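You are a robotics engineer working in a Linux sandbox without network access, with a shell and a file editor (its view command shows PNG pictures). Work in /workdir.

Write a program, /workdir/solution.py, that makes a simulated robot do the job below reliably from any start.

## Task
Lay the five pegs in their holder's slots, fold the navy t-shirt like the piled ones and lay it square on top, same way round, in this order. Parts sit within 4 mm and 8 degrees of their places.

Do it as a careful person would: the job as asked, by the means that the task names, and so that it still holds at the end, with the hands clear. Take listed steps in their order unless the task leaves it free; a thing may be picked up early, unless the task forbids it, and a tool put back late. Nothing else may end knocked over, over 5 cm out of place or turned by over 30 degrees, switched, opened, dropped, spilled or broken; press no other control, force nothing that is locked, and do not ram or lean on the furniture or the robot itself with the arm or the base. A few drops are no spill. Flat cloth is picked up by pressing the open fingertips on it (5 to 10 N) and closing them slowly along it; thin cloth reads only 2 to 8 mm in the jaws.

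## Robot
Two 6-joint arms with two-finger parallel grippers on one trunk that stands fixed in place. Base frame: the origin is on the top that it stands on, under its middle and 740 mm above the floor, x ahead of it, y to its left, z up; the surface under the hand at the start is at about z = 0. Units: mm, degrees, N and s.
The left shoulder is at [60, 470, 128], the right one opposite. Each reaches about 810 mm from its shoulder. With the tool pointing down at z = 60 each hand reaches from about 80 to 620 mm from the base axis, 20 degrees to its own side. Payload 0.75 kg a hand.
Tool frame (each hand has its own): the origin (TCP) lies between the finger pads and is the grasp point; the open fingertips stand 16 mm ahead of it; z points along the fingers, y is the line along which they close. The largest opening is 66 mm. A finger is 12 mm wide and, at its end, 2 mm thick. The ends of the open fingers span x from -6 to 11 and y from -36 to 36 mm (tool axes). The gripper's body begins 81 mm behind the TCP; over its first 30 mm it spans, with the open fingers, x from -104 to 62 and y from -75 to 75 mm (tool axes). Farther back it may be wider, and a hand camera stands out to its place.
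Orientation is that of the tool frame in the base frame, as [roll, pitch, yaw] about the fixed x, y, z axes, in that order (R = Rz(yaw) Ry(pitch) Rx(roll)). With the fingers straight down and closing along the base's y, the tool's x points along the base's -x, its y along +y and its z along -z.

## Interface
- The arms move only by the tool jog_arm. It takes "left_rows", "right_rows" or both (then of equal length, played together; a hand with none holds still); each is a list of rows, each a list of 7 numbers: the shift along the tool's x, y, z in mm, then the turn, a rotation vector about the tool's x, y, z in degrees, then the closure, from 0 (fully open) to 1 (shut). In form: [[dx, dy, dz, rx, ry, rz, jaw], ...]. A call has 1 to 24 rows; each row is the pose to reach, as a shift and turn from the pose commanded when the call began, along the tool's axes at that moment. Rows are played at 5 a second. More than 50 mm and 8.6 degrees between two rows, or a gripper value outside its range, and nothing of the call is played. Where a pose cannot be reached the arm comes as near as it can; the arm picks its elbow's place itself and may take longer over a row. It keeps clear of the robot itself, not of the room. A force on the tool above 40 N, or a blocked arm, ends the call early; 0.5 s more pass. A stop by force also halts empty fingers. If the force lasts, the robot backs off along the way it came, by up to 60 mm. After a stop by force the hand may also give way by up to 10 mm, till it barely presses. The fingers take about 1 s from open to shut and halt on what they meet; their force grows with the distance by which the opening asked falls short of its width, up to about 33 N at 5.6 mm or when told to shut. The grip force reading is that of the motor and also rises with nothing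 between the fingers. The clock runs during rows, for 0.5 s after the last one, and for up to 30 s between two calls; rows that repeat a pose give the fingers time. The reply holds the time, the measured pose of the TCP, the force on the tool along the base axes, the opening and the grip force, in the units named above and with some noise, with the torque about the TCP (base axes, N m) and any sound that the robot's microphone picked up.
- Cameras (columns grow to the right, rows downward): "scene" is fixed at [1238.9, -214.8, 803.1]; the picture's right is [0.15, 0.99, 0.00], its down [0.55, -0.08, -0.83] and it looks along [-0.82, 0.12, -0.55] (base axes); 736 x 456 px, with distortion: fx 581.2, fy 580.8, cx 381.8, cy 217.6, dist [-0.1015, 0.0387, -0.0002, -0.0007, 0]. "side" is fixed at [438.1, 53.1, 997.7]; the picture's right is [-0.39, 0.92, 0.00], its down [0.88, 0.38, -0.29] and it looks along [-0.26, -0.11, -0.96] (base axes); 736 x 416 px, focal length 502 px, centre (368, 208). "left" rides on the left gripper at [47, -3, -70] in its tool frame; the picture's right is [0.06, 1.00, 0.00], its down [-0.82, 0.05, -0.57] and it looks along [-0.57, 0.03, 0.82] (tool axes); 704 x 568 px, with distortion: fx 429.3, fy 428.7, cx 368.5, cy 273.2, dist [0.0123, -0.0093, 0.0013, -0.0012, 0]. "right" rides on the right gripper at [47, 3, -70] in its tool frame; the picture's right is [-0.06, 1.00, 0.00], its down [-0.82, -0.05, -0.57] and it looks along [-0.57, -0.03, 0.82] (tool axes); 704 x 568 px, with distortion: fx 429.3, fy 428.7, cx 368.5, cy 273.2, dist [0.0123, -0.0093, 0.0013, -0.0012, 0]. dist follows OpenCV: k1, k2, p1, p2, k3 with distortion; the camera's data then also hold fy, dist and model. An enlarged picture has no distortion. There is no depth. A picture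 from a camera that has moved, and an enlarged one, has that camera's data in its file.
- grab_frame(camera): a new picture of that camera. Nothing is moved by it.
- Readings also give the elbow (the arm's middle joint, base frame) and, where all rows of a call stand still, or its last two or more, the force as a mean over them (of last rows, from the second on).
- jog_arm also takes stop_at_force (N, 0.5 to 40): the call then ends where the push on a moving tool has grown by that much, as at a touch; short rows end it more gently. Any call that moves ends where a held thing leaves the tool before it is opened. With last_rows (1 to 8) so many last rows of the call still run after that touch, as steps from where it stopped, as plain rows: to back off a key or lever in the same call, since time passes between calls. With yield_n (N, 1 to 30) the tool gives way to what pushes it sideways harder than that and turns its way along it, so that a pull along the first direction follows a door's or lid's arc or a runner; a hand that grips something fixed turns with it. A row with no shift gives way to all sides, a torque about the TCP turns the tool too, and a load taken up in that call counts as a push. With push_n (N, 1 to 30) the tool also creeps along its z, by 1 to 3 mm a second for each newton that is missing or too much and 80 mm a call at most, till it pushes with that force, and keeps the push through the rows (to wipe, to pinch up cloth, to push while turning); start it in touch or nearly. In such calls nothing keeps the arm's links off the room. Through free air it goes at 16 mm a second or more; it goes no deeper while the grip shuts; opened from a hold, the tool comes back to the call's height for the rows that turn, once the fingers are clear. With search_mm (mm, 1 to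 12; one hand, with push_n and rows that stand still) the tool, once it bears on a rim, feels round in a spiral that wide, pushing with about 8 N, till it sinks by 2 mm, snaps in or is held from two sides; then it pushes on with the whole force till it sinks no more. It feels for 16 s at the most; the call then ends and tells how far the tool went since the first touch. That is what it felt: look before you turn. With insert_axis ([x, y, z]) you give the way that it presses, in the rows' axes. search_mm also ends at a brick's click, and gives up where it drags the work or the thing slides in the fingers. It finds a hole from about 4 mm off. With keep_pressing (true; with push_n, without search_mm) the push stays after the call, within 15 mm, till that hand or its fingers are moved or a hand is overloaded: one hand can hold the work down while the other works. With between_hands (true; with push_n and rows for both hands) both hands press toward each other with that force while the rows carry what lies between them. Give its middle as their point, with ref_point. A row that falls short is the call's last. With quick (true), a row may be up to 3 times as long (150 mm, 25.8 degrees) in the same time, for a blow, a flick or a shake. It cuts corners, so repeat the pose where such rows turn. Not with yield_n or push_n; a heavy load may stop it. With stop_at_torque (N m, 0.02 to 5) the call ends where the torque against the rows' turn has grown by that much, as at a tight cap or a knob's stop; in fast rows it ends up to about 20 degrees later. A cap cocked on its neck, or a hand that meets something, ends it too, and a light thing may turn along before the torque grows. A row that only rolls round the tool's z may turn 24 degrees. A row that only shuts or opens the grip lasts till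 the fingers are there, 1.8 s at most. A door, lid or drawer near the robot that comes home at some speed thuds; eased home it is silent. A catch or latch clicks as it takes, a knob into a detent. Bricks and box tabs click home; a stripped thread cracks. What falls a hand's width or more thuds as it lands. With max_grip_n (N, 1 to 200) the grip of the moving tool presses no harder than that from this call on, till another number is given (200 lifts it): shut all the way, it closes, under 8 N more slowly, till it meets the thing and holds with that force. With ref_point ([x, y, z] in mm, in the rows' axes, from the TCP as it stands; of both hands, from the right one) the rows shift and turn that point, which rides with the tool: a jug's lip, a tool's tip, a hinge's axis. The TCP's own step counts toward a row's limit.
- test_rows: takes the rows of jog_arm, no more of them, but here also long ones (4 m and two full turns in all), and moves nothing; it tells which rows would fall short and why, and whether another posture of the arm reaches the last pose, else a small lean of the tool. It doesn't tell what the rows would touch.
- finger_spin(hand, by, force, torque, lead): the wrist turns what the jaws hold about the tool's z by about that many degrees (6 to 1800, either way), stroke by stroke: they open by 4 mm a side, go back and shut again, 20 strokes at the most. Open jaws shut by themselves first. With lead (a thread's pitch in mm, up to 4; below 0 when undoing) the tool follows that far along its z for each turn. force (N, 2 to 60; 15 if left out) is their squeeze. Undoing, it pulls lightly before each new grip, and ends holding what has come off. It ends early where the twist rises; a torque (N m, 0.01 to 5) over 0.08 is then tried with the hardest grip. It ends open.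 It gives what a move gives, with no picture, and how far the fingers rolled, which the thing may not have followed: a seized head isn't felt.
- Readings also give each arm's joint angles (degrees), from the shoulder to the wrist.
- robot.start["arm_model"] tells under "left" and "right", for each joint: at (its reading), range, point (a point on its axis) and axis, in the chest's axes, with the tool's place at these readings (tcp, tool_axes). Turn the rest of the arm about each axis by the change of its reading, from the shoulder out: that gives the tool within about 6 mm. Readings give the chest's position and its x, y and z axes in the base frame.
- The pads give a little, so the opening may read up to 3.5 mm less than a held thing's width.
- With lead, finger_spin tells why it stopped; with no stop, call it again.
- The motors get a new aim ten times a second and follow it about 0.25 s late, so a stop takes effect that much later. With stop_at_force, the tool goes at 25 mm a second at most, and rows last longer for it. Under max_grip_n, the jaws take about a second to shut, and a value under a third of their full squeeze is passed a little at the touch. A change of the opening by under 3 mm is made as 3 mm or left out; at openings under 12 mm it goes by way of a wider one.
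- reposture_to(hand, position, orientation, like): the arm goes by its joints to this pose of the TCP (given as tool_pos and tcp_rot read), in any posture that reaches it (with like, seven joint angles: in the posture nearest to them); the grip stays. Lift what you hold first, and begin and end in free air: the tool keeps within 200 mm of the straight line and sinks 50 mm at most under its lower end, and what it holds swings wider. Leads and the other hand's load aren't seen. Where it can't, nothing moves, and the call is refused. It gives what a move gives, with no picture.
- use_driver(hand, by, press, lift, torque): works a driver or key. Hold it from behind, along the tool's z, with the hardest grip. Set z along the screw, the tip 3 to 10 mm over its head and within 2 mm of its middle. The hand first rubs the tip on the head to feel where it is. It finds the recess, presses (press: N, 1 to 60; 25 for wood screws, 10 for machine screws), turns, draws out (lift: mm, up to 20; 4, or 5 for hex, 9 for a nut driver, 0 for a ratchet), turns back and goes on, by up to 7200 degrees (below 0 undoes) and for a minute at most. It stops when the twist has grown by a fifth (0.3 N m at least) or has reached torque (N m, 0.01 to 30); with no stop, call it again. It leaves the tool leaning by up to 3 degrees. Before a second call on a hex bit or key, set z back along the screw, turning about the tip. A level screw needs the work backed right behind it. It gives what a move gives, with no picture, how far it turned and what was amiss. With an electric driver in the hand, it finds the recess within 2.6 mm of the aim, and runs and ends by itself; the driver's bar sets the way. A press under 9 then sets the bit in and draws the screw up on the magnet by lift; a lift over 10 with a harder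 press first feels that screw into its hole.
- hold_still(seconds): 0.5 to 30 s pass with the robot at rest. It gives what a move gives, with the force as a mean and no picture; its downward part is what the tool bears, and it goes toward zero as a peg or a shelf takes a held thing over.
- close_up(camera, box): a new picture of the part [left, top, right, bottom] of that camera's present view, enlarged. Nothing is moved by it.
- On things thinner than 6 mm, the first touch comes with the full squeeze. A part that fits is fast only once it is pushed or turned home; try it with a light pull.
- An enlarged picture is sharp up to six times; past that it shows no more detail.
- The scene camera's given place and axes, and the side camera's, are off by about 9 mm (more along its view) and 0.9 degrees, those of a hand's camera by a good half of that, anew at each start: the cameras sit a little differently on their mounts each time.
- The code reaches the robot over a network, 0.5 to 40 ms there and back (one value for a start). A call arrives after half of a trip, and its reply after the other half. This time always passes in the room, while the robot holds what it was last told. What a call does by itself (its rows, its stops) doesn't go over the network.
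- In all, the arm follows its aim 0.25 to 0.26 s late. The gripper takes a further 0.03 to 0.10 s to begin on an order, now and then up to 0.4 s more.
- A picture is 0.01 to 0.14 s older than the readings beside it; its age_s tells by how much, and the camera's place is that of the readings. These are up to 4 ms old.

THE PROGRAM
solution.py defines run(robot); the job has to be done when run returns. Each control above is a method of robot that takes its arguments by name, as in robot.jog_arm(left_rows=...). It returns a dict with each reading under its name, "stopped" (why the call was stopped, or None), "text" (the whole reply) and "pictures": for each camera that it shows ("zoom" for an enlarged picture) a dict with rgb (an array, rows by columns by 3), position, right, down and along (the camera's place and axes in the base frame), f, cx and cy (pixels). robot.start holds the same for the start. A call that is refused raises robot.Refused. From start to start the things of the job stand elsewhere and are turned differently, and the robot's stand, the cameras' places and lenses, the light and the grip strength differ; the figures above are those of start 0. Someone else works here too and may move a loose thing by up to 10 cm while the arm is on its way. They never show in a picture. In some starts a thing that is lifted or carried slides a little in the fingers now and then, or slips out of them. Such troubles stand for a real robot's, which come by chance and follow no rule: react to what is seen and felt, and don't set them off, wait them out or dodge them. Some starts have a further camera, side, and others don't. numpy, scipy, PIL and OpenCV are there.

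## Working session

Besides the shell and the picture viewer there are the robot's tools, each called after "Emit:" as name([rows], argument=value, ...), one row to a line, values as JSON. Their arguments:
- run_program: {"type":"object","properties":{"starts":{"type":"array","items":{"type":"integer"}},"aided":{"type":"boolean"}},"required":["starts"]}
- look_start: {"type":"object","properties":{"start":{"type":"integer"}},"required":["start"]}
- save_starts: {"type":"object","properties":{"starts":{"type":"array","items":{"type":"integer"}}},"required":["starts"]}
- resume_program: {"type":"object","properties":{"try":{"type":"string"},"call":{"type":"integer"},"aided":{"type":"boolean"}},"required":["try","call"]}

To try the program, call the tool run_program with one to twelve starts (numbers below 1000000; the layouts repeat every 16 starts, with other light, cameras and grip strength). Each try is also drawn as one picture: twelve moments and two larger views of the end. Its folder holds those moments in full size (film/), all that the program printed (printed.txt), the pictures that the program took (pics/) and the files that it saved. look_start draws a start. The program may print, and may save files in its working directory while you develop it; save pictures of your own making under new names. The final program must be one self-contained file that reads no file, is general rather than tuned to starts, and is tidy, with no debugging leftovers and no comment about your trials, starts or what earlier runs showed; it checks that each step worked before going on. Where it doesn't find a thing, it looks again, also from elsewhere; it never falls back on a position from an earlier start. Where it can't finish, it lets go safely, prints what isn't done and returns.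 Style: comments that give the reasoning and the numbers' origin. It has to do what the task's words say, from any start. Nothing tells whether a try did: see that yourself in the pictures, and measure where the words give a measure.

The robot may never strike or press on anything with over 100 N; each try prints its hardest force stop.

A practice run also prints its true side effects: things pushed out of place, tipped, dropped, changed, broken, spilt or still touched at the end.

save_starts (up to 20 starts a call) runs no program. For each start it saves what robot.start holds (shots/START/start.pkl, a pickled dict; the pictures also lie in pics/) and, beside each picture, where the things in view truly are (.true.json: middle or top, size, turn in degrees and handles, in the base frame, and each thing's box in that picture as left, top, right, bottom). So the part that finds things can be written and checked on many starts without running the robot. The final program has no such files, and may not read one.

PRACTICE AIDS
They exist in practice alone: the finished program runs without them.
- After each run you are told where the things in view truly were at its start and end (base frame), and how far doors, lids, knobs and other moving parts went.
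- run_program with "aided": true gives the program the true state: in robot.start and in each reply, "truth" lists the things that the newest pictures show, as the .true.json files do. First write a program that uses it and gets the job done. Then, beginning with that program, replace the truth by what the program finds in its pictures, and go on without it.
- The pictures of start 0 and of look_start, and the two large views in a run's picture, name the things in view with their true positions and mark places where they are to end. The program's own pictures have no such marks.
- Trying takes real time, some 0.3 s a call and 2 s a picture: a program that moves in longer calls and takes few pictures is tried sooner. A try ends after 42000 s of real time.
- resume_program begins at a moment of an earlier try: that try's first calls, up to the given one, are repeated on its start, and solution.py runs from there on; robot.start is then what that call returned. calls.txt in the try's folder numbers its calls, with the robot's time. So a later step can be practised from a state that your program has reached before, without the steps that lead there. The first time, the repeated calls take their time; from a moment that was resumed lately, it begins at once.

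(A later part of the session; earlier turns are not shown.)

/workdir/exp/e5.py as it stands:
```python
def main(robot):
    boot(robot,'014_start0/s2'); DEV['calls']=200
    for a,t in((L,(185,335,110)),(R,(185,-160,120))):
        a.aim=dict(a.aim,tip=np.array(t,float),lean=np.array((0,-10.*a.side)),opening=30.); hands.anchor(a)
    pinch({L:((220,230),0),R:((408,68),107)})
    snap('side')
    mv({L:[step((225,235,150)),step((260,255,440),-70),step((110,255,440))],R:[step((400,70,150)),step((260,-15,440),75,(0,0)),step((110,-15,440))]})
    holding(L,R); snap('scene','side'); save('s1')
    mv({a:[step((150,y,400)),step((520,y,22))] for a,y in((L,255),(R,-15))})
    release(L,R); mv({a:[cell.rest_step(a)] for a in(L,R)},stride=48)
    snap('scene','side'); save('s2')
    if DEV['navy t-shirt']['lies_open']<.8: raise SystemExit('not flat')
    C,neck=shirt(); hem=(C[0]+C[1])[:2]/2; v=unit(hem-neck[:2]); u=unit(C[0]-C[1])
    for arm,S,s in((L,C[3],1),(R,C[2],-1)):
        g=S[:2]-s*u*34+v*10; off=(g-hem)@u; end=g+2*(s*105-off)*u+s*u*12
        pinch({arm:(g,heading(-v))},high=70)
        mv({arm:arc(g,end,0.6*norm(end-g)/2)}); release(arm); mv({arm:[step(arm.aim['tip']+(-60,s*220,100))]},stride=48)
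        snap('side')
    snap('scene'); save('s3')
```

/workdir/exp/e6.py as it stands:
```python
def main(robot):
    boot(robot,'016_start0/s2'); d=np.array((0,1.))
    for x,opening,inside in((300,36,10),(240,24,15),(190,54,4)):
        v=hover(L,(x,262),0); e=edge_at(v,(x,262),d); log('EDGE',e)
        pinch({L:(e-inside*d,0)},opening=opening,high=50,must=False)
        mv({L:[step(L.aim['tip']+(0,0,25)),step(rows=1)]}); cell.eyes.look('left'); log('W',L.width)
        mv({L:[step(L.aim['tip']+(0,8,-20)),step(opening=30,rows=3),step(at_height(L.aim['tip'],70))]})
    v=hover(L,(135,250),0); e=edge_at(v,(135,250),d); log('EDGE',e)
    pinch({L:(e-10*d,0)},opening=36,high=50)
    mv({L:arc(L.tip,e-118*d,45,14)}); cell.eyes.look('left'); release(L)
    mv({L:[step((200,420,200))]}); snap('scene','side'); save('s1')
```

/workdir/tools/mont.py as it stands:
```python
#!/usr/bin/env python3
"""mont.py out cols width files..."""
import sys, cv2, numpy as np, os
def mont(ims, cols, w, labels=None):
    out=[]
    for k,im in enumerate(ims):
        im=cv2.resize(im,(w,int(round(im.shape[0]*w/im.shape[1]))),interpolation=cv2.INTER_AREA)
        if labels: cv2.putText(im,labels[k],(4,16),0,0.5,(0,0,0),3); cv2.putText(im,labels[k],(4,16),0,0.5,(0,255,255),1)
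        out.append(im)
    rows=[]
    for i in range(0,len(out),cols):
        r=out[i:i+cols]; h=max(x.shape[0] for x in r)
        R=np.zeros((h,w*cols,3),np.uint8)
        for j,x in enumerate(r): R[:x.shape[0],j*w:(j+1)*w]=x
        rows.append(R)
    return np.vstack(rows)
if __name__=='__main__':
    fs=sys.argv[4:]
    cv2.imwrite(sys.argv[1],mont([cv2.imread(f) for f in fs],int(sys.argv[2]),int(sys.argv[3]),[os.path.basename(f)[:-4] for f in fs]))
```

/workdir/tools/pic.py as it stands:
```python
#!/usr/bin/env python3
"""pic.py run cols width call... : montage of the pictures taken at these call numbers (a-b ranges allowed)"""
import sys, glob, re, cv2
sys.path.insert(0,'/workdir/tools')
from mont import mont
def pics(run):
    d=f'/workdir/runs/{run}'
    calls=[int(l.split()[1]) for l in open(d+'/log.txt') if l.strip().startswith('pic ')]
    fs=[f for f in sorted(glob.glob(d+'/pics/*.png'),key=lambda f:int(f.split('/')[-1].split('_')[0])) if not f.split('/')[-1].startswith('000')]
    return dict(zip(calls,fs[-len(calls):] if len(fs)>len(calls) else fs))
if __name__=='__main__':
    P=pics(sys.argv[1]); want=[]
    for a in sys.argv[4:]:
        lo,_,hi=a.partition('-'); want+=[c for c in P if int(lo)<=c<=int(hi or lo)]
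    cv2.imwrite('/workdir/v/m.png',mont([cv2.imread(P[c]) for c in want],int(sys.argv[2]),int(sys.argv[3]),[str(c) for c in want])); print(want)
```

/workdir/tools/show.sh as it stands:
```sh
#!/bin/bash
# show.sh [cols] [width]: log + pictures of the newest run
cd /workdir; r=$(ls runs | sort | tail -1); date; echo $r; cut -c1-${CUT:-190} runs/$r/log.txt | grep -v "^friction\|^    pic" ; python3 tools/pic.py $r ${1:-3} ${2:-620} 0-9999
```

```bash
cd /workdir && CUT=200 tools/show.sh 4 460; ls runs/035_start1
```

```text
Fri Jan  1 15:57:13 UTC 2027
035_start1
    t=314.6 w=151 #204 n=16 l tip=[336.  227.9 358.5] miss=[ 1.   2.9 -1.5] F=[-2.4  2.1 -2.3] w=65.9
    t=314.6 w=151 #204 n=16 r tip=[ 333.5 -227.   362.2] miss=[-1.5 -2.   2.2] F=[-1.   0.3  0. ] w=66.1
front 574.0
    t=318.3 w=154 #208 n=14 l tip=[269.3 500.7 299.1] miss=[-0.7  0.7 -0.9] F=[2.6 1.  2.4] w=65.9
    t=320.6 w=155 #209 n=9 r tip=[ 210.4 -294.9  179.9] miss=[1.7 0.4 1.9] F=[2.6 1.2 2.4] w=66.1
  slide holder [ 266.1 -228.3] 97.2 125 TRUE (270,-226,97)
  stroke 2 0 130
    t=326.6 w=159 #211 n=23 r tip=[ 256.8 -150.2   53.9] miss=[0.5 0.7 1.4] F=[ 0.5 -0.7  1.4] w=54.0
    t=328.9 w=160 #212 n=2 r tip=[ 257.5 -151.8    7.4] miss=[ 1.2 -0.9 -0.1] F=[0.5 0.9 2.4] w=54.0
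    t=331.1 w=162 #213 n=8 r tip=[ 276.5 -311.5    7.7] miss=[-0.2  0.1  0.2] F=[ 1.9  3.2 -1. ] w=54.0
    t=332.6 w=163 #214 n=5 r tip=[ 272.8 -287.9  151.9] miss=[-0.7 -1.   1.9] F=[-0.5  0.3 -1.7] w=54.0
    t=337.5 w=165 #215 n=22 r tip=[ 207.9 -298.4  178.6] miss=[ 0.2 -1.6  0.6] F=[ 0.5  1.  -1. ] w=66.1
  slide holder [ 318.5 -358.2] 97.2 0 TRUE (288,-362,98)
    t=339.2 w=167 #217 n=5 l tip=[249.3 491.3 311.1] miss=[-0.5  1.7 -2.3] F=[-1.   0.6 -1.6] w=65.9
    t=341.1 w=168 #219 n=6 l tip=[256.9 540.2 292.5] miss=[ 0.2 -0.3 -1.2] F=[ 2.3 -0.2  0.4] w=65.9
  pile [391.9 604.2] -4.0 [1.5 2.5 5.5]
    t=342.5 w=169 #221 n=4 l tip=[270.7 500.5 298.6] miss=[ 0.7  0.5 -1.4] F=[-2.5 -0.1 -2.2] w=65.9
SAVED room after call 221
    t=345.2 w=171 #222 n=11 r tip=[316.6  31.6 149. ] miss=[0.9 0.  5.9] F=[-3.7 -8.1 -2.9] w=66.1
  corner right [322.   97.2] [320.  101.1] TRUE [[371, 268, 6], [344, 222, 2], [307, 281, 1], [312, 101, 7]] [274, 210, 2] 0.2 top 80.0
    t=347.6 w=174 #225 n=8 r tip=[327.  127.   18.1] miss=[-1.   1.   2.1] F=[0.4 1.2 1.2] w=46.3
    t=348.3 w=178 #226 n=1 r tip=[327.6 126.5  10.3] miss=[-0.4  0.5  3.3] F=[0.1 1.  1.9] w=46.3
    t=360.2 w=260 #227 n=6 r tip=[328.2 145.2   6.3] miss=[ 0.2 19.2 -0.7] F=[2.  2.1 8.9] w=5.9
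  pinch [('right', 5.9, array([328.2, 145.2,   6.3]), array([ 0.2, 19.2]), 28)]
    t=365.6 w=295 #228 n=24 r tip=[324.7 119.8 599.1] miss=[-5.3  4.8 -0.9] F=[-3.  -2.5 -0.2] w=3.8
    t=370.9 w=319 #229 n=23 r tip=[ 327.8 -322.7  352.9] miss=[-2.2  2.3  2.9] F=[3.8 0.4 2. ] w=3.8
    t=374.6 w=336 #231 n=16 l tip=[330.7  54.5 151.6] miss=[0.7 3.  0.3] F=[-3.8  5.7 -2.1] w=65.9
  corner left [330.   0.] [278.3 -59.4] TRUE [[326, -203, 7], [348, -70, 5], [263, -71, 1], [314, -332, 347]] [293, -304, 101] 0.24 top 362.0
    t=376.4 w=345 #234 n=5 l tip=[277.4  -7.2 151.1] miss=[-0.9  0.7 -0.2] F=[ 1.8 -3.7  0.8] w=65.9
  corner left [278.3 -59.4] [284.2 -59.8] TRUE [[326, -203, 7], [348, -70, 5], [263, -71, 1], [314, -332, 347]] [293, -304, 101] 0.24 top 362.0
    t=378.3 w=356 #237 n=6 l tip=[285.1 -74.5  13.2] miss=[-0.9  1.5 -2.8] F=[-0.2 -0.3  1.5] w=46.3
    t=379.0 w=360 #238 n=1 l tip=[285.9 -75.8   6.3] miss=[-0.1  0.2 -0.7] F=[-3.2  5.8  0.8] w=46.3
    t=382.4 w=375 #239 n=6 l tip=[288.1 -85.1   5.9] miss=[ 2.1 -9.1 -1.1] F=[-2.5  6.5  8.7] w=4.0
  pinch [('left', 4.0, array([288.1, -85.1,   5.9]), array([ 2.1, -9.1]), 24)]
    t=387.8 w=410 #240 n=24 l tip=[283.6 221.8 167.3] miss=[ 0.8  1.2 -2.7] F=[ 4.1 -1.4  0.4] w=4.0
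    t=387.8 w=410 #240 n=24 r tip=[ 285.3 -221.7  170.6] miss=[ 2.6 -1.   0.6] F=[3.3 1.5 0.6] w=3.6
    t=389.1 w=418 #241 n=4 l tip=[170.5 221.7  45.6] miss=[ 0.5  1.1 -4.4] F=[ 1.1 -0.7  2.2] w=4.0
    t=389.1 w=418 #241 n=4 r tip=[ 171.7 -222.8   53.8] miss=[ 1.7 -2.2  3.8] F=[ 0.4 -0.7 -0.2] w=3.6
  middle [300.4   3.1]
    t=391.2 w=430 #243 n=6 l tip=[169.9 220.4 117.6] miss=[-0.1 -0.2 -2.4] F=[ 0.5 -0.4 -2.1] w=43.7
    t=394.1 w=446 #244 n=11 l tip=[496.5 119.2 150.2] miss=[ 0.2 -3.2  0.5] F=[-3.3  2.1 -2. ] w=63.5
  corner left [480.  70.] [466. 182.] TRUE [[458, -145, 8], [463, 194, 2], [168, 237, 1], [166, -241, 48]] [263, 2, 3] 0.68 top 68.0
    t=396.1 w=459 #247 n=6 l tip=[489.9 228.1 144.9] miss=[ 2.1 -0.5 -6.4] F=[ 5.6 -3.1  0.8] w=63.5
  corner left [466. 182.] [466.6 183.3] TRUE [[458, -145, 8], [463, 194, 2], [168, 237, 1], [166, -242, 48]] [263, 2, 3] 0.68 top 68.0
    t=398.0 w=469 #250 n=6 l tip=[444.2 157.9  15.6] miss=[-3.8 -2.1 -0.4] F=[ 1.1 -0.2  0.8] w=46.1
    t=398.7 w=475 #251 n=1 l tip=[447.4 157.2   7.9] miss=[-0.6 -2.8  0.9] F=[-4.1  0.9  2.4] w=46.3
    t=406.4 w=528 #252 n=6 l tip=[450.1 152.2   7.3] miss=[ 2.1 -7.8  0.3] F=[-2.   0.4  8.9] w=5.2
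  pinch [('left', 5.2, array([450.1, 152.2,   7.3]), array([ 2.1, -7.8]), 24)]
  span 442.0646289238764 dict_values([44.7850753392263, 35.15029573689732])
    t=410.8 w=556 #253 n=19 l tip=[253.1 220.4 395.7] miss=[ 3.1 -0.6 -4.3] F=[ 3.  -1.8  3.1] w=2.5
    t=410.8 w=556 #253 n=19 r tip=[ 251.6 -219.6  402.3] miss=[1.6 1.4 2.3] F=[3.3 2.4 3.2] w=3.6
    t=414.6 w=584 #255 n=16 l tip=[526.6 220.5  23. ] miss=[-2.4 -0.5 -2. ] F=[0.8 0.1 1.7] w=2.5
    t=414.6 w=584 #255 n=16 r tip=[ 529.5 -220.2   28.7] miss=[0.5 0.8 3.7] F=[ 1.8 -0.3  1.9] w=3.6
    t=421.1 w=608 #256 n=6 l tip=[527.8 219.7  87.1] miss=[-1.2 -1.3 -7.9] F=[-0.8 -1.  -2.3] w=44.3
    t=421.1 w=608 #256 n=6 r tip=[ 531.3 -220.9   95.8] miss=[2.3 0.1 0.8] F=[ 0.1 -0.3 -2.9] w=44.5
    t=423.6 w=611 #257 n=10 l tip=[231.1 218.5 147.8] miss=[ 1.1  2.  -3.5] F=[ 2.4 -2.6  0.2] w=65.9
    t=423.6 w=611 #257 n=10 r tip=[ 231.3 -216.   153.9] miss=[1.3 0.5 2.6] F=[ 1.1  0.4 -0.9] w=66.1
  corner left [230. 165.] [239.5 134.9] TRUE [[372, 58, 2], [554, 252, 2], [233, 125, 8], [515, -242, 11]] [333, -137, 2] 0.65 top 38.0
  corner right [ 230. -165.] [ 362.5 -187.8] TRUE [[372, 58, 2], [554, 252, 2], [233, 125, 8], [515, -242, 11]] [333, -137, 2] 0.65 top 38.0
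    t=425.6 w=614 #261 n=6 l tip=[239.3 189.8 148.6] miss=[-0.2  3.4 -2.7] F=[-1.4  2.7 -1. ] w=65.9
    t=425.6 w=614 #261 n=6 r tip=[ 364.3 -239.2  155.3] miss=[1.8 0.  4. ] F=[-2.3 -1.6 -0.7] w=66.1
  corner left [239.5 134.9] [238.9 134.1] TRUE [[372, 58, 2], [554, 252, 2], [233, 125, 8], [515, -242, 11]] [333, -137, 2] 0.65 top 38.0
  corner right [ 362.5 -187.8] [ 357.  -180.3] TRUE [[372, 58, 2], [554, 252, 2], [233, 125, 8], [515, -242, 11]] [333, -137, 2] 0.65 top 38.0
    t=427.9 w=617 #265 n=7 l tip=[259.5 127.8  10.1] miss=[-2.5  1.8 -5.9] F=[ 0.1 -1.5  1.5] w=46.1
    t=427.9 w=617 #265 n=7 r tip=[ 379.8 -165.5   19. ] miss=[ 1.8 -1.5  3. ] F=[-0.7  0.8  1.9] w=45.7
    t=428.6 w=621 #266 n=1 l tip=[262.5 126.    5. ] miss=[ 0.5  0.  -2. ] F=[-0.7  0.   6.4] w=46.1
    t=428.6 w=621 #266 n=1 r tip=[ 379.4 -165.9    9.5] miss=[ 1.4 -1.9  2.5] F=[0.8 0.9 2.1] w=45.7
    t=435.9 w=675 #267 n=6 l tip=[264.7 123.    4.9] miss=[ 2.7 -3.  -2.1] F=[-0.8  1.5  8.5] w=6.8
    t=435.9 w=675 #267 n=6 r tip=[ 388.5 -157.4    4.5] miss=[10.5  6.6 -2.5] F=[-2.  -2.7  8.7] w=3.2
  pinch [('left', 6.8, array([264.7, 123. ,   4.9]), array([ 2.7, -3. ]), 24), ('right', 3.2, array([ 388.5, -157.4,    4.5]), array([10.5,  6.6]), 24)]
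  bites dict_values([28.114338237312065, 38.90966787519746])
    t=439.5 w=698 #268 n=15 l tip=[129.1 157.9   6.5] miss=[ 2.1  1.6 -5.5] F=[ 0.3 -0.8  2.5] w=3.8
    t=439.5 w=698 #268 n=15 r tip=[ 125.9 -153.7   10.6] miss=[-1.1  2.6 -1.4] F=[0.7 0.6 2.8] w=3.2
    t=441.4 w=708 #269 n=6 l tip=[128.8 155.4  78.5] miss=[ 1.8 -0.9 -3.5] F=[-0.5 -0.2 -2.5] w=44.5
    t=441.4 w=708 #269 n=6 r tip=[ 124.8 -154.4   83. ] miss=[-2.2  1.9  1. ] F=[ 0.1 -0.5 -2. ] w=44.1
    t=444.1 w=710 #270 n=11 l tip=[333.4 226.7 357.7] miss=[-1.6  1.7 -2.3] F=[-4.   3.2 -5. ] w=66.1
    t=444.1 w=710 #270 n=11 r tip=[ 331.4 -223.6  362. ] miss=[-3.6  1.4  2. ] F=[-4.2 -3.5 -6. ] w=66.1
FLAT [526.1 -67.3] -8.1 [ 20.2  52.2 116.7 134.4] TRUE [[291, 58, 2], [454, 208, 2], [103, 161, 1], [251, -276, 2]] [94, -113, 2] 0.7 top 35.0
SAVED flat after call 273
[205, 206, 207, 210, 216, 218, 220, 223, 224, 230, 232, 233, 235, 236, 242, 245, 246, 248, 249, 254, 258, 259, 260, 262, 263, 264, 271, 272, 273]
calls.txt
chart_207_01.jpg
chart_218_02.jpg
chart_220_03.jpg
chart_224_04.jpg
chart_233_05.jpg
chart_236_06.jpg
chart_242_07.jpg
chart_246_08.jpg
chart_249_09.jpg
chart_260_10.jpg
chart_264_11.jpg
chart_273_12.jpg
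film
film.png
flat.pkl
log.txt
pics
printed.txt
room.pkl
solution.py
```

View /workdir/runs/035_start1/film.png

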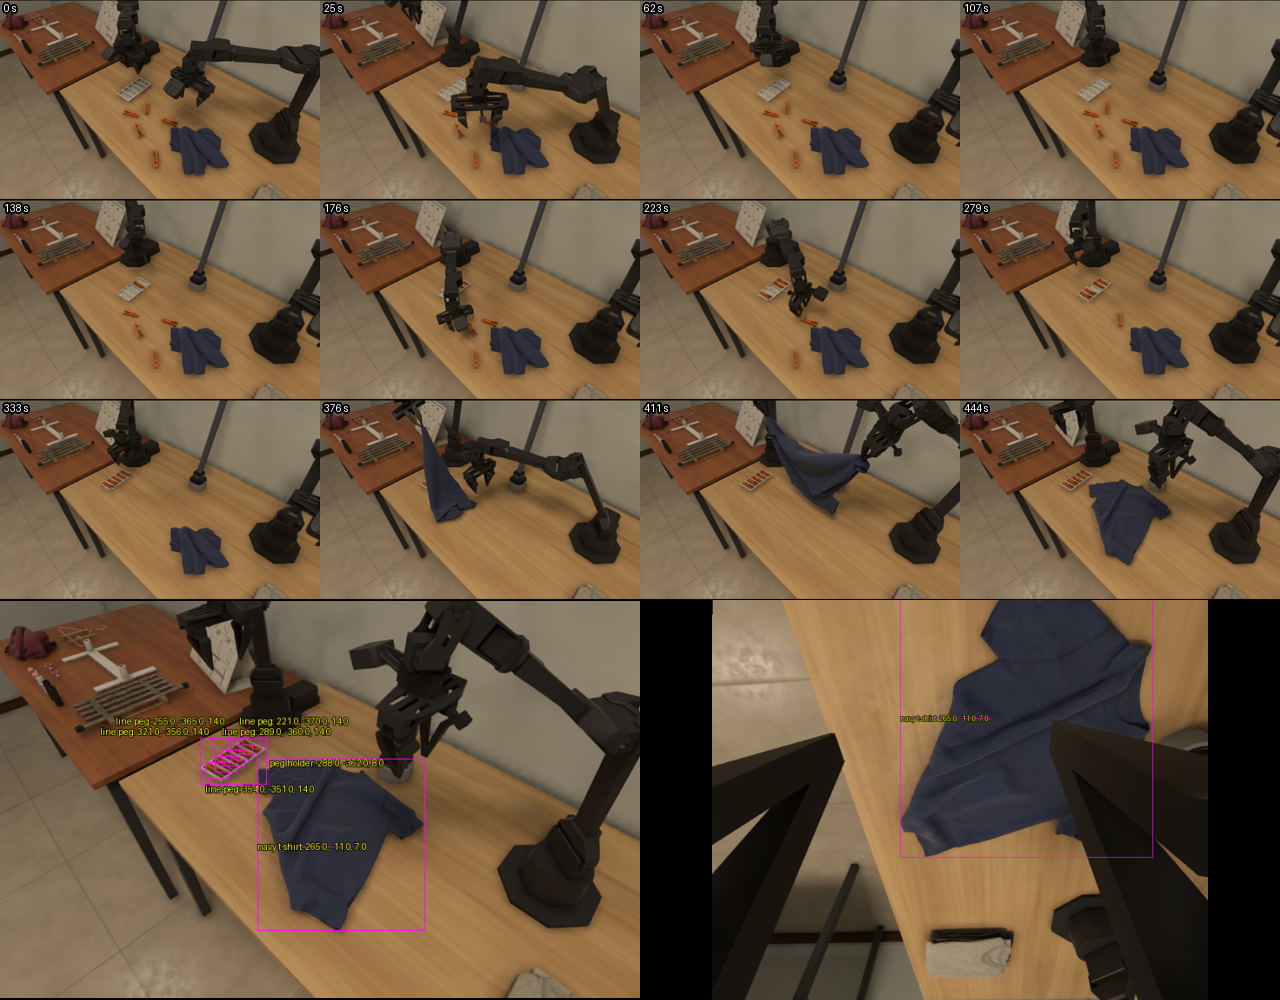

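```bash
cd /workdir && python3 tools/pic.py 035_start1 3 620 224 230 232 235 242 245 254 258 259; ls runs/035_start1/pics | head -70 | tr '\n' ' '
```

```text
[224, 230, 232, 235, 242, 245, 254, 258, 259]
237_left.json 237_left.png 238_right.json 238_right.png 239_scene.json 239_scene.png 242_right.json 242_right.png 249_right.json 249_right.png 251_left.json 251_left.png 253_left.json 253_left.png 256_right.json 256_right.png 257_scene.json 257_scene.png 264_scene.json 264_scene.png 266_left.json 266_left.png 267_scene.json 267_scene.png 269_left.json 269_left.png 270_scene.json 270_scene.png 276_scene.json 276_scene.png 279_left.json 279_left.png 280_scene.json 280_scene.png 282_left.json 282_left.png 283_scene.json 283_scene.png 288_scene.json 288_scene.png 292_left.json 292_left.png 293_right.json 293_right.png 294_scene.json 294_scene.png 296_left.json 296_left.png 297_right.json 297_right.png 298_scene.json 298_scene.png 305_left.json 305_left.png 306_right.json 306_right.png 307_scene.json 307_scene.png 
```

View /workdir/v/m.png

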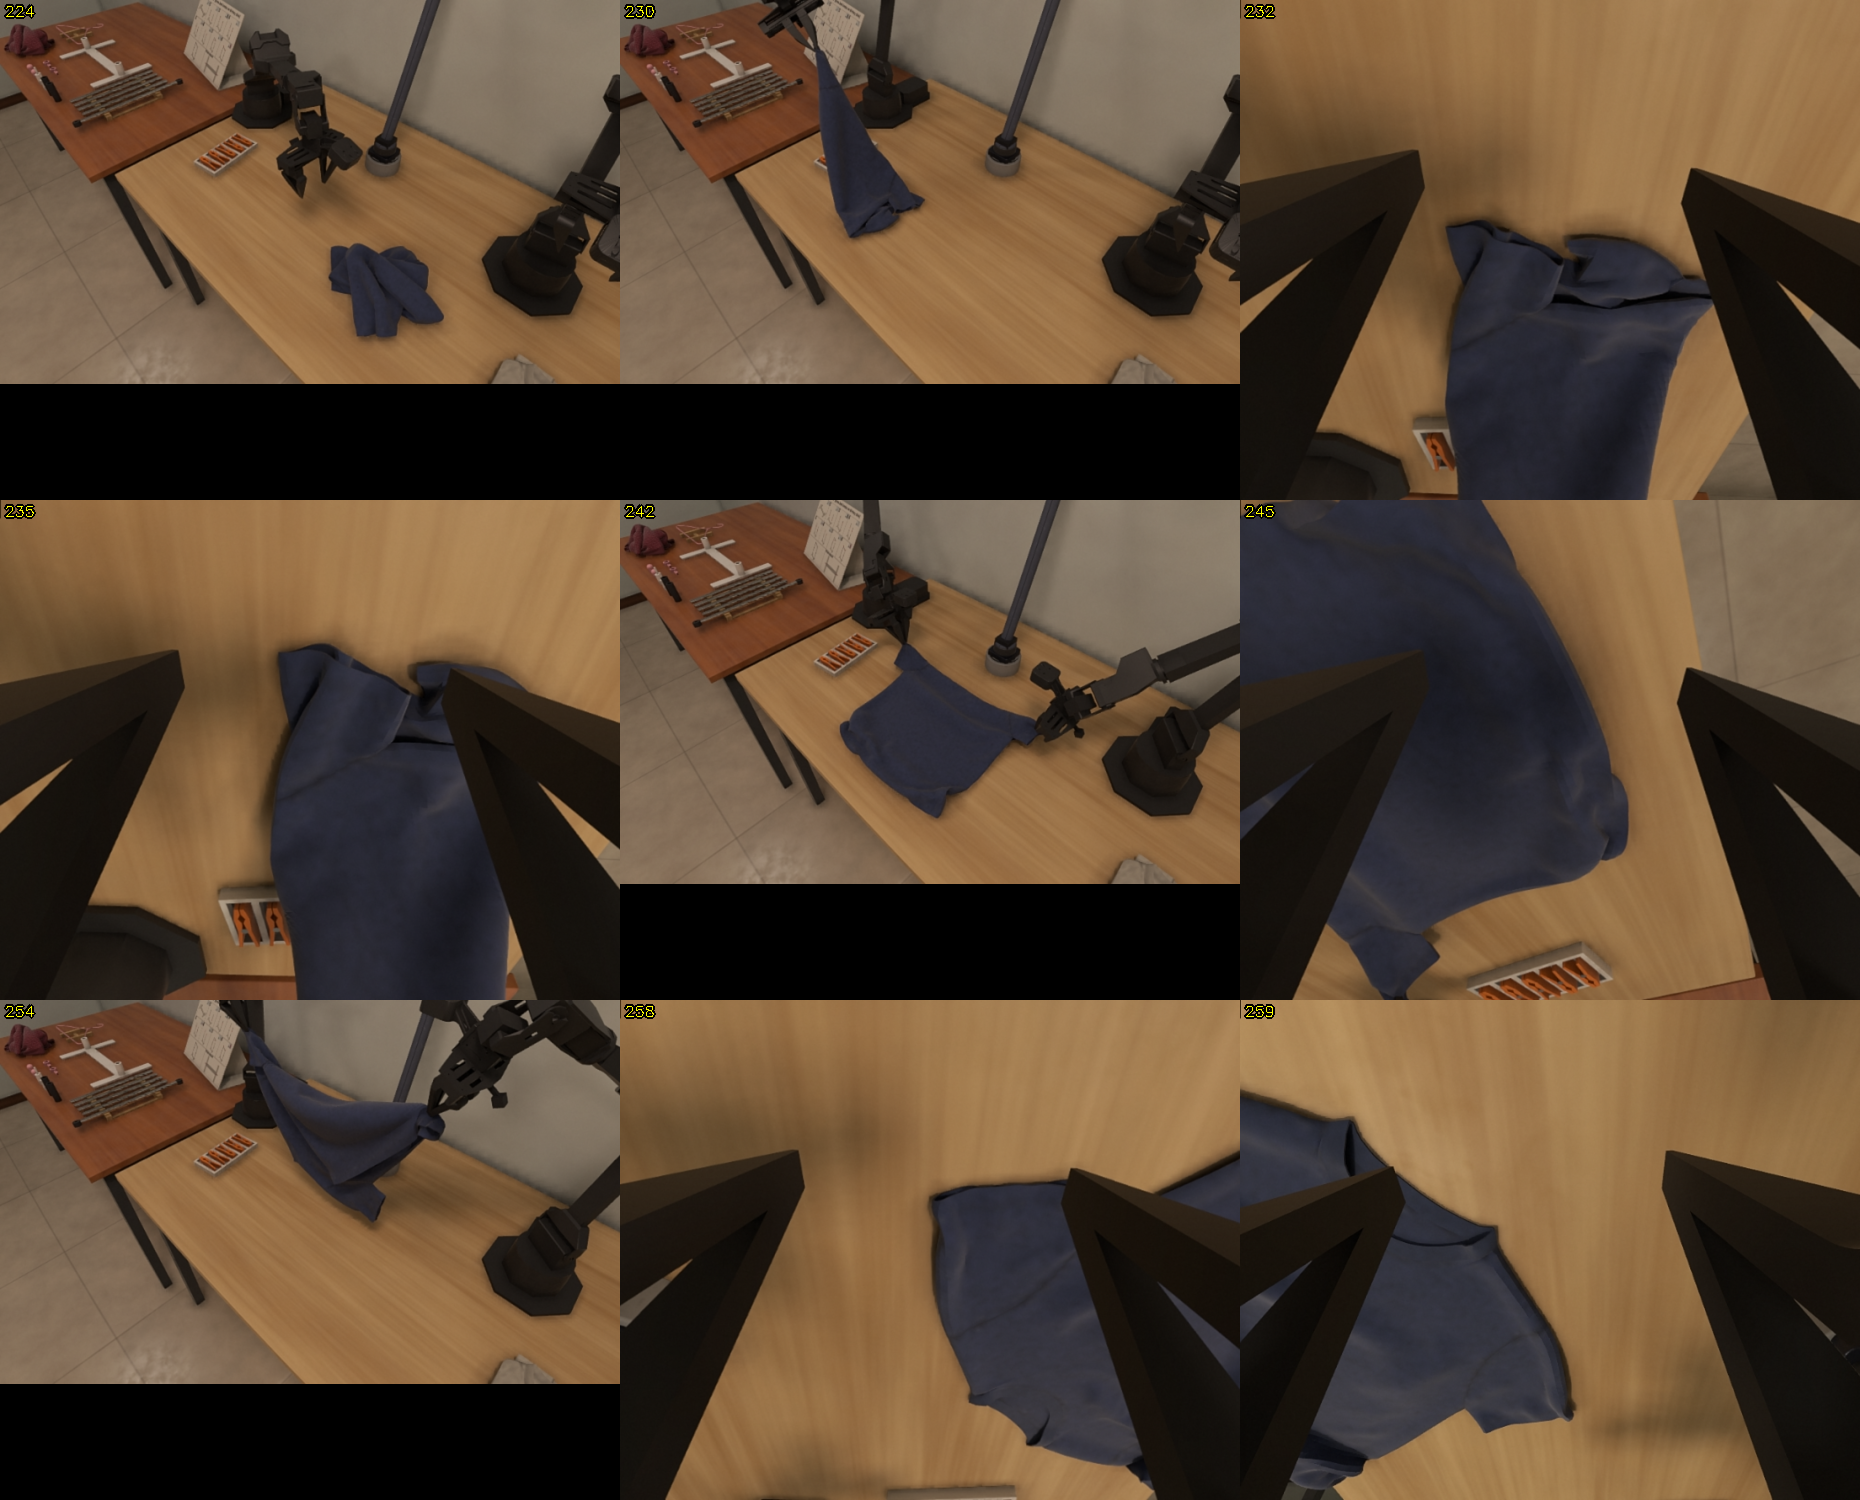

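```bash
cd /workdir && for r in 007 014 015 016 021 025; do for d in runs/${r}_*; do echo $d $(ls $d/pics/*scene.png | xargs -n1 basename | cut -c1-3 | tr '\n' ' '); done; done; sed -n '/^def find_holder/,/^def /p' src/30_sight.py; cat tools/top.py; cat tools/lib.py
```

```text
runs/007_start0 014 018 027 030
runs/014_start0 211 219 221 227 229 236 240
runs/015_start0 244 249 266 284
runs/016_start0 248 253
runs/021_start0 230 233 241 247
runs/025_start0 244 247 250
def find_holder(view, near=None, sizes=(8, 8, 3, 0.7, 0.7, 5)):
    """The holder's pose and its edge points that were seen, or None."""
    area = WORK_AREA if near is None else near[:2, 3] + np.array([[-240], [240]])
    rough = search_holder(view, area)
    return None if rough is None else fit_holder(view, rough, sizes)


#!/usr/bin/env python3
"""top.py run state cols call... : top-down maps (x down, y right, 100 mm grid) of pictures by call number -> v/m.png; env Z, BOX=x0,x1,y0,y1, RES"""
exec(open('/workdir/tools/lib.py').read())
from pic import pics
def topdown(v,z=3,box=(0,660,-350,750),res=0.8,gain=1.5):
    xs=np.arange(box[0],box[1],1/res); ys=np.arange(box[2],box[3],1/res)
    g=np.stack(np.meshgrid(xs,ys,indexing='ij'),-1)
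    im=v.sample(v.rgb[...,::-1],at_height(g,z)); im=(255*(im.clip(0,255)/255)**(1/gain)).astype('u1')
    o=im.copy()
    for x in range(int(np.ceil(box[0]/100))*100,box[1],100):
        r=int((x-box[0])*res); cv2.line(o,(0,r),(o.shape[1],r),(255,255,255),1); cv2.putText(im,str(x),(2,r-2),0,0.4,(0,255,255),1); cv2.putText(o,str(x),(2,r-2),0,0.4,(0,255,255),1)
    for y in range(int(np.ceil(box[2]/100))*100,box[3],100):
        c=int((y-box[2])*res); cv2.line(o,(c,0),(c,o.shape[0]),(255,255,255),1); cv2.putText(im,str(y),(c+2,o.shape[0]-4),0,0.4,(0,255,255),1); cv2.putText(o,str(y),(c+2,o.shape[0]-4),0,0.4,(0,255,255),1)
    return cv2.addWeighted(im,.75,o,.25,0)
def anyview(r,f):
    n=os.path.basename(f)[:-4].split('_')[1]
    if n=='zoom': r.cams['zoom']=r.cams['scene']
    if n not in r.cams: r.cams[n]=Camera(n)
    return r.view(f)
if __name__=='__main__':
    r=Run(sys.argv[1],sys.argv[2]); P=pics(sys.argv[1]); want=[]
    for a in sys.argv[4:]:
        lo,_,hi=a.partition('-'); want+=[c for c in P if int(lo)<=c<=int(hi or lo)]
    box=[int(x) for x in os.environ.get('BOX','0,660,-350,750').split(',')]
    ims=[topdown(anyview(r,P[c]),float(os.environ.get('Z',3)),box,float(os.environ.get('RES',.7))) for c in want]
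    cv2.imwrite('/workdir/v/m.png',mont(ims,int(sys.argv[3]),ims[0].shape[1],[str(c) for c in want])); print(want)
import sys, glob, pickle, json, time, os
sys.path.insert(0,'/workdir/tools')
from mont import mont
exec(''.join(open(f).read() for f in sorted(glob.glob('/workdir/src/[0-8]*.py'))))
np.set_printoptions(precision=1,suppress=True,linewidth=200)
log=print
_d=open('/workdir/src/dev.py').read(); exec(_d[_d.index('def chart_picture'):_d.index('def log_chart')])
def log_chart(*a): pass
class Run:
    def __init__(s,d,state='state'):
        s.d=f'/workdir/runs/{d}'; s.st=pickle.load(open(f'{s.d}/{state}.pkl' if '/' not in state else f'/workdir/runs/{state}.pkl','rb')); start=pickle.load(open('/workdir/shots/0/start.pkl','rb')); s.cams={}
        for n,c in s.st['cams'].items():
            arm=None
            if n!='scene': arm=Arm(n,start); arm.__dict__.update(s.st['arms'][n])
            cam=s.cams[n]=Camera(n,arm); cam.errors[:]=c['errors']; cam.wood_samples=c['wood_samples']; cam.fingers=c['fingers']
    def files(s,cam=''): return sorted(glob.glob(f'{s.d}/pics/*{cam}.png'))
    def view(s,n):
        f=n if isinstance(n,str) else glob.glob(f'{s.d}/pics/{n:03d}_*.png')[0]
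        p=json.load(open(f[:-4]+'.json')); p['rgb']=cv2.imread(f)[...,::-1].copy(); return View(s.cams[os.path.basename(f)[:-4].split('_')[1]],p)
def rectify(v,pose,z,half=(60,100),res=6):
    g=np.stack(np.meshgrid(np.arange(-half[1],half[1],1/res),np.arange(-half[0],half[0],1/res)),-1)[...,::-1]
    return v.sample(v.rgb[...,::-1],carry(pose,at_height(g,z))).clip(0,255).astype('u1')
```

```bash
cd /workdir && python3 tools/mont.py v/m.png 4 460 runs/007_start0/pics/0{14,18,27,30}_scene.png runs/014_start0/pics/2{11,19,21,27,29,36}_scene.png runs/021_start0/pics/2{30,33}_scene.png runs/025_start0/pics/2{44,47}_scene.png; grep -l "" exp/*.py | tr '\n' ' '; grep -n "trail\|600\|700" exp/e5.py exp/e6.py exp/e4.py | head -20
```

```text
exp/c1.py exp/e1.py exp/e10.py exp/e11.py exp/e12.py exp/e13.py exp/e14.py exp/e15.py exp/e16.py exp/e17.py exp/e18.py exp/e2.py exp/e3.py exp/e4.py exp/e5.py exp/e6.py exp/e7.py exp/e8.py exp/e9.py exp/f1.py exp/lc.py exp/m1.py exp/x_base.py exp/e4.py:5:    mv({L:[step((*g,120)),step((330,150,350),-60),step((330,100,660),-60),step((300,-60,600)),step(rows=3)]})
```

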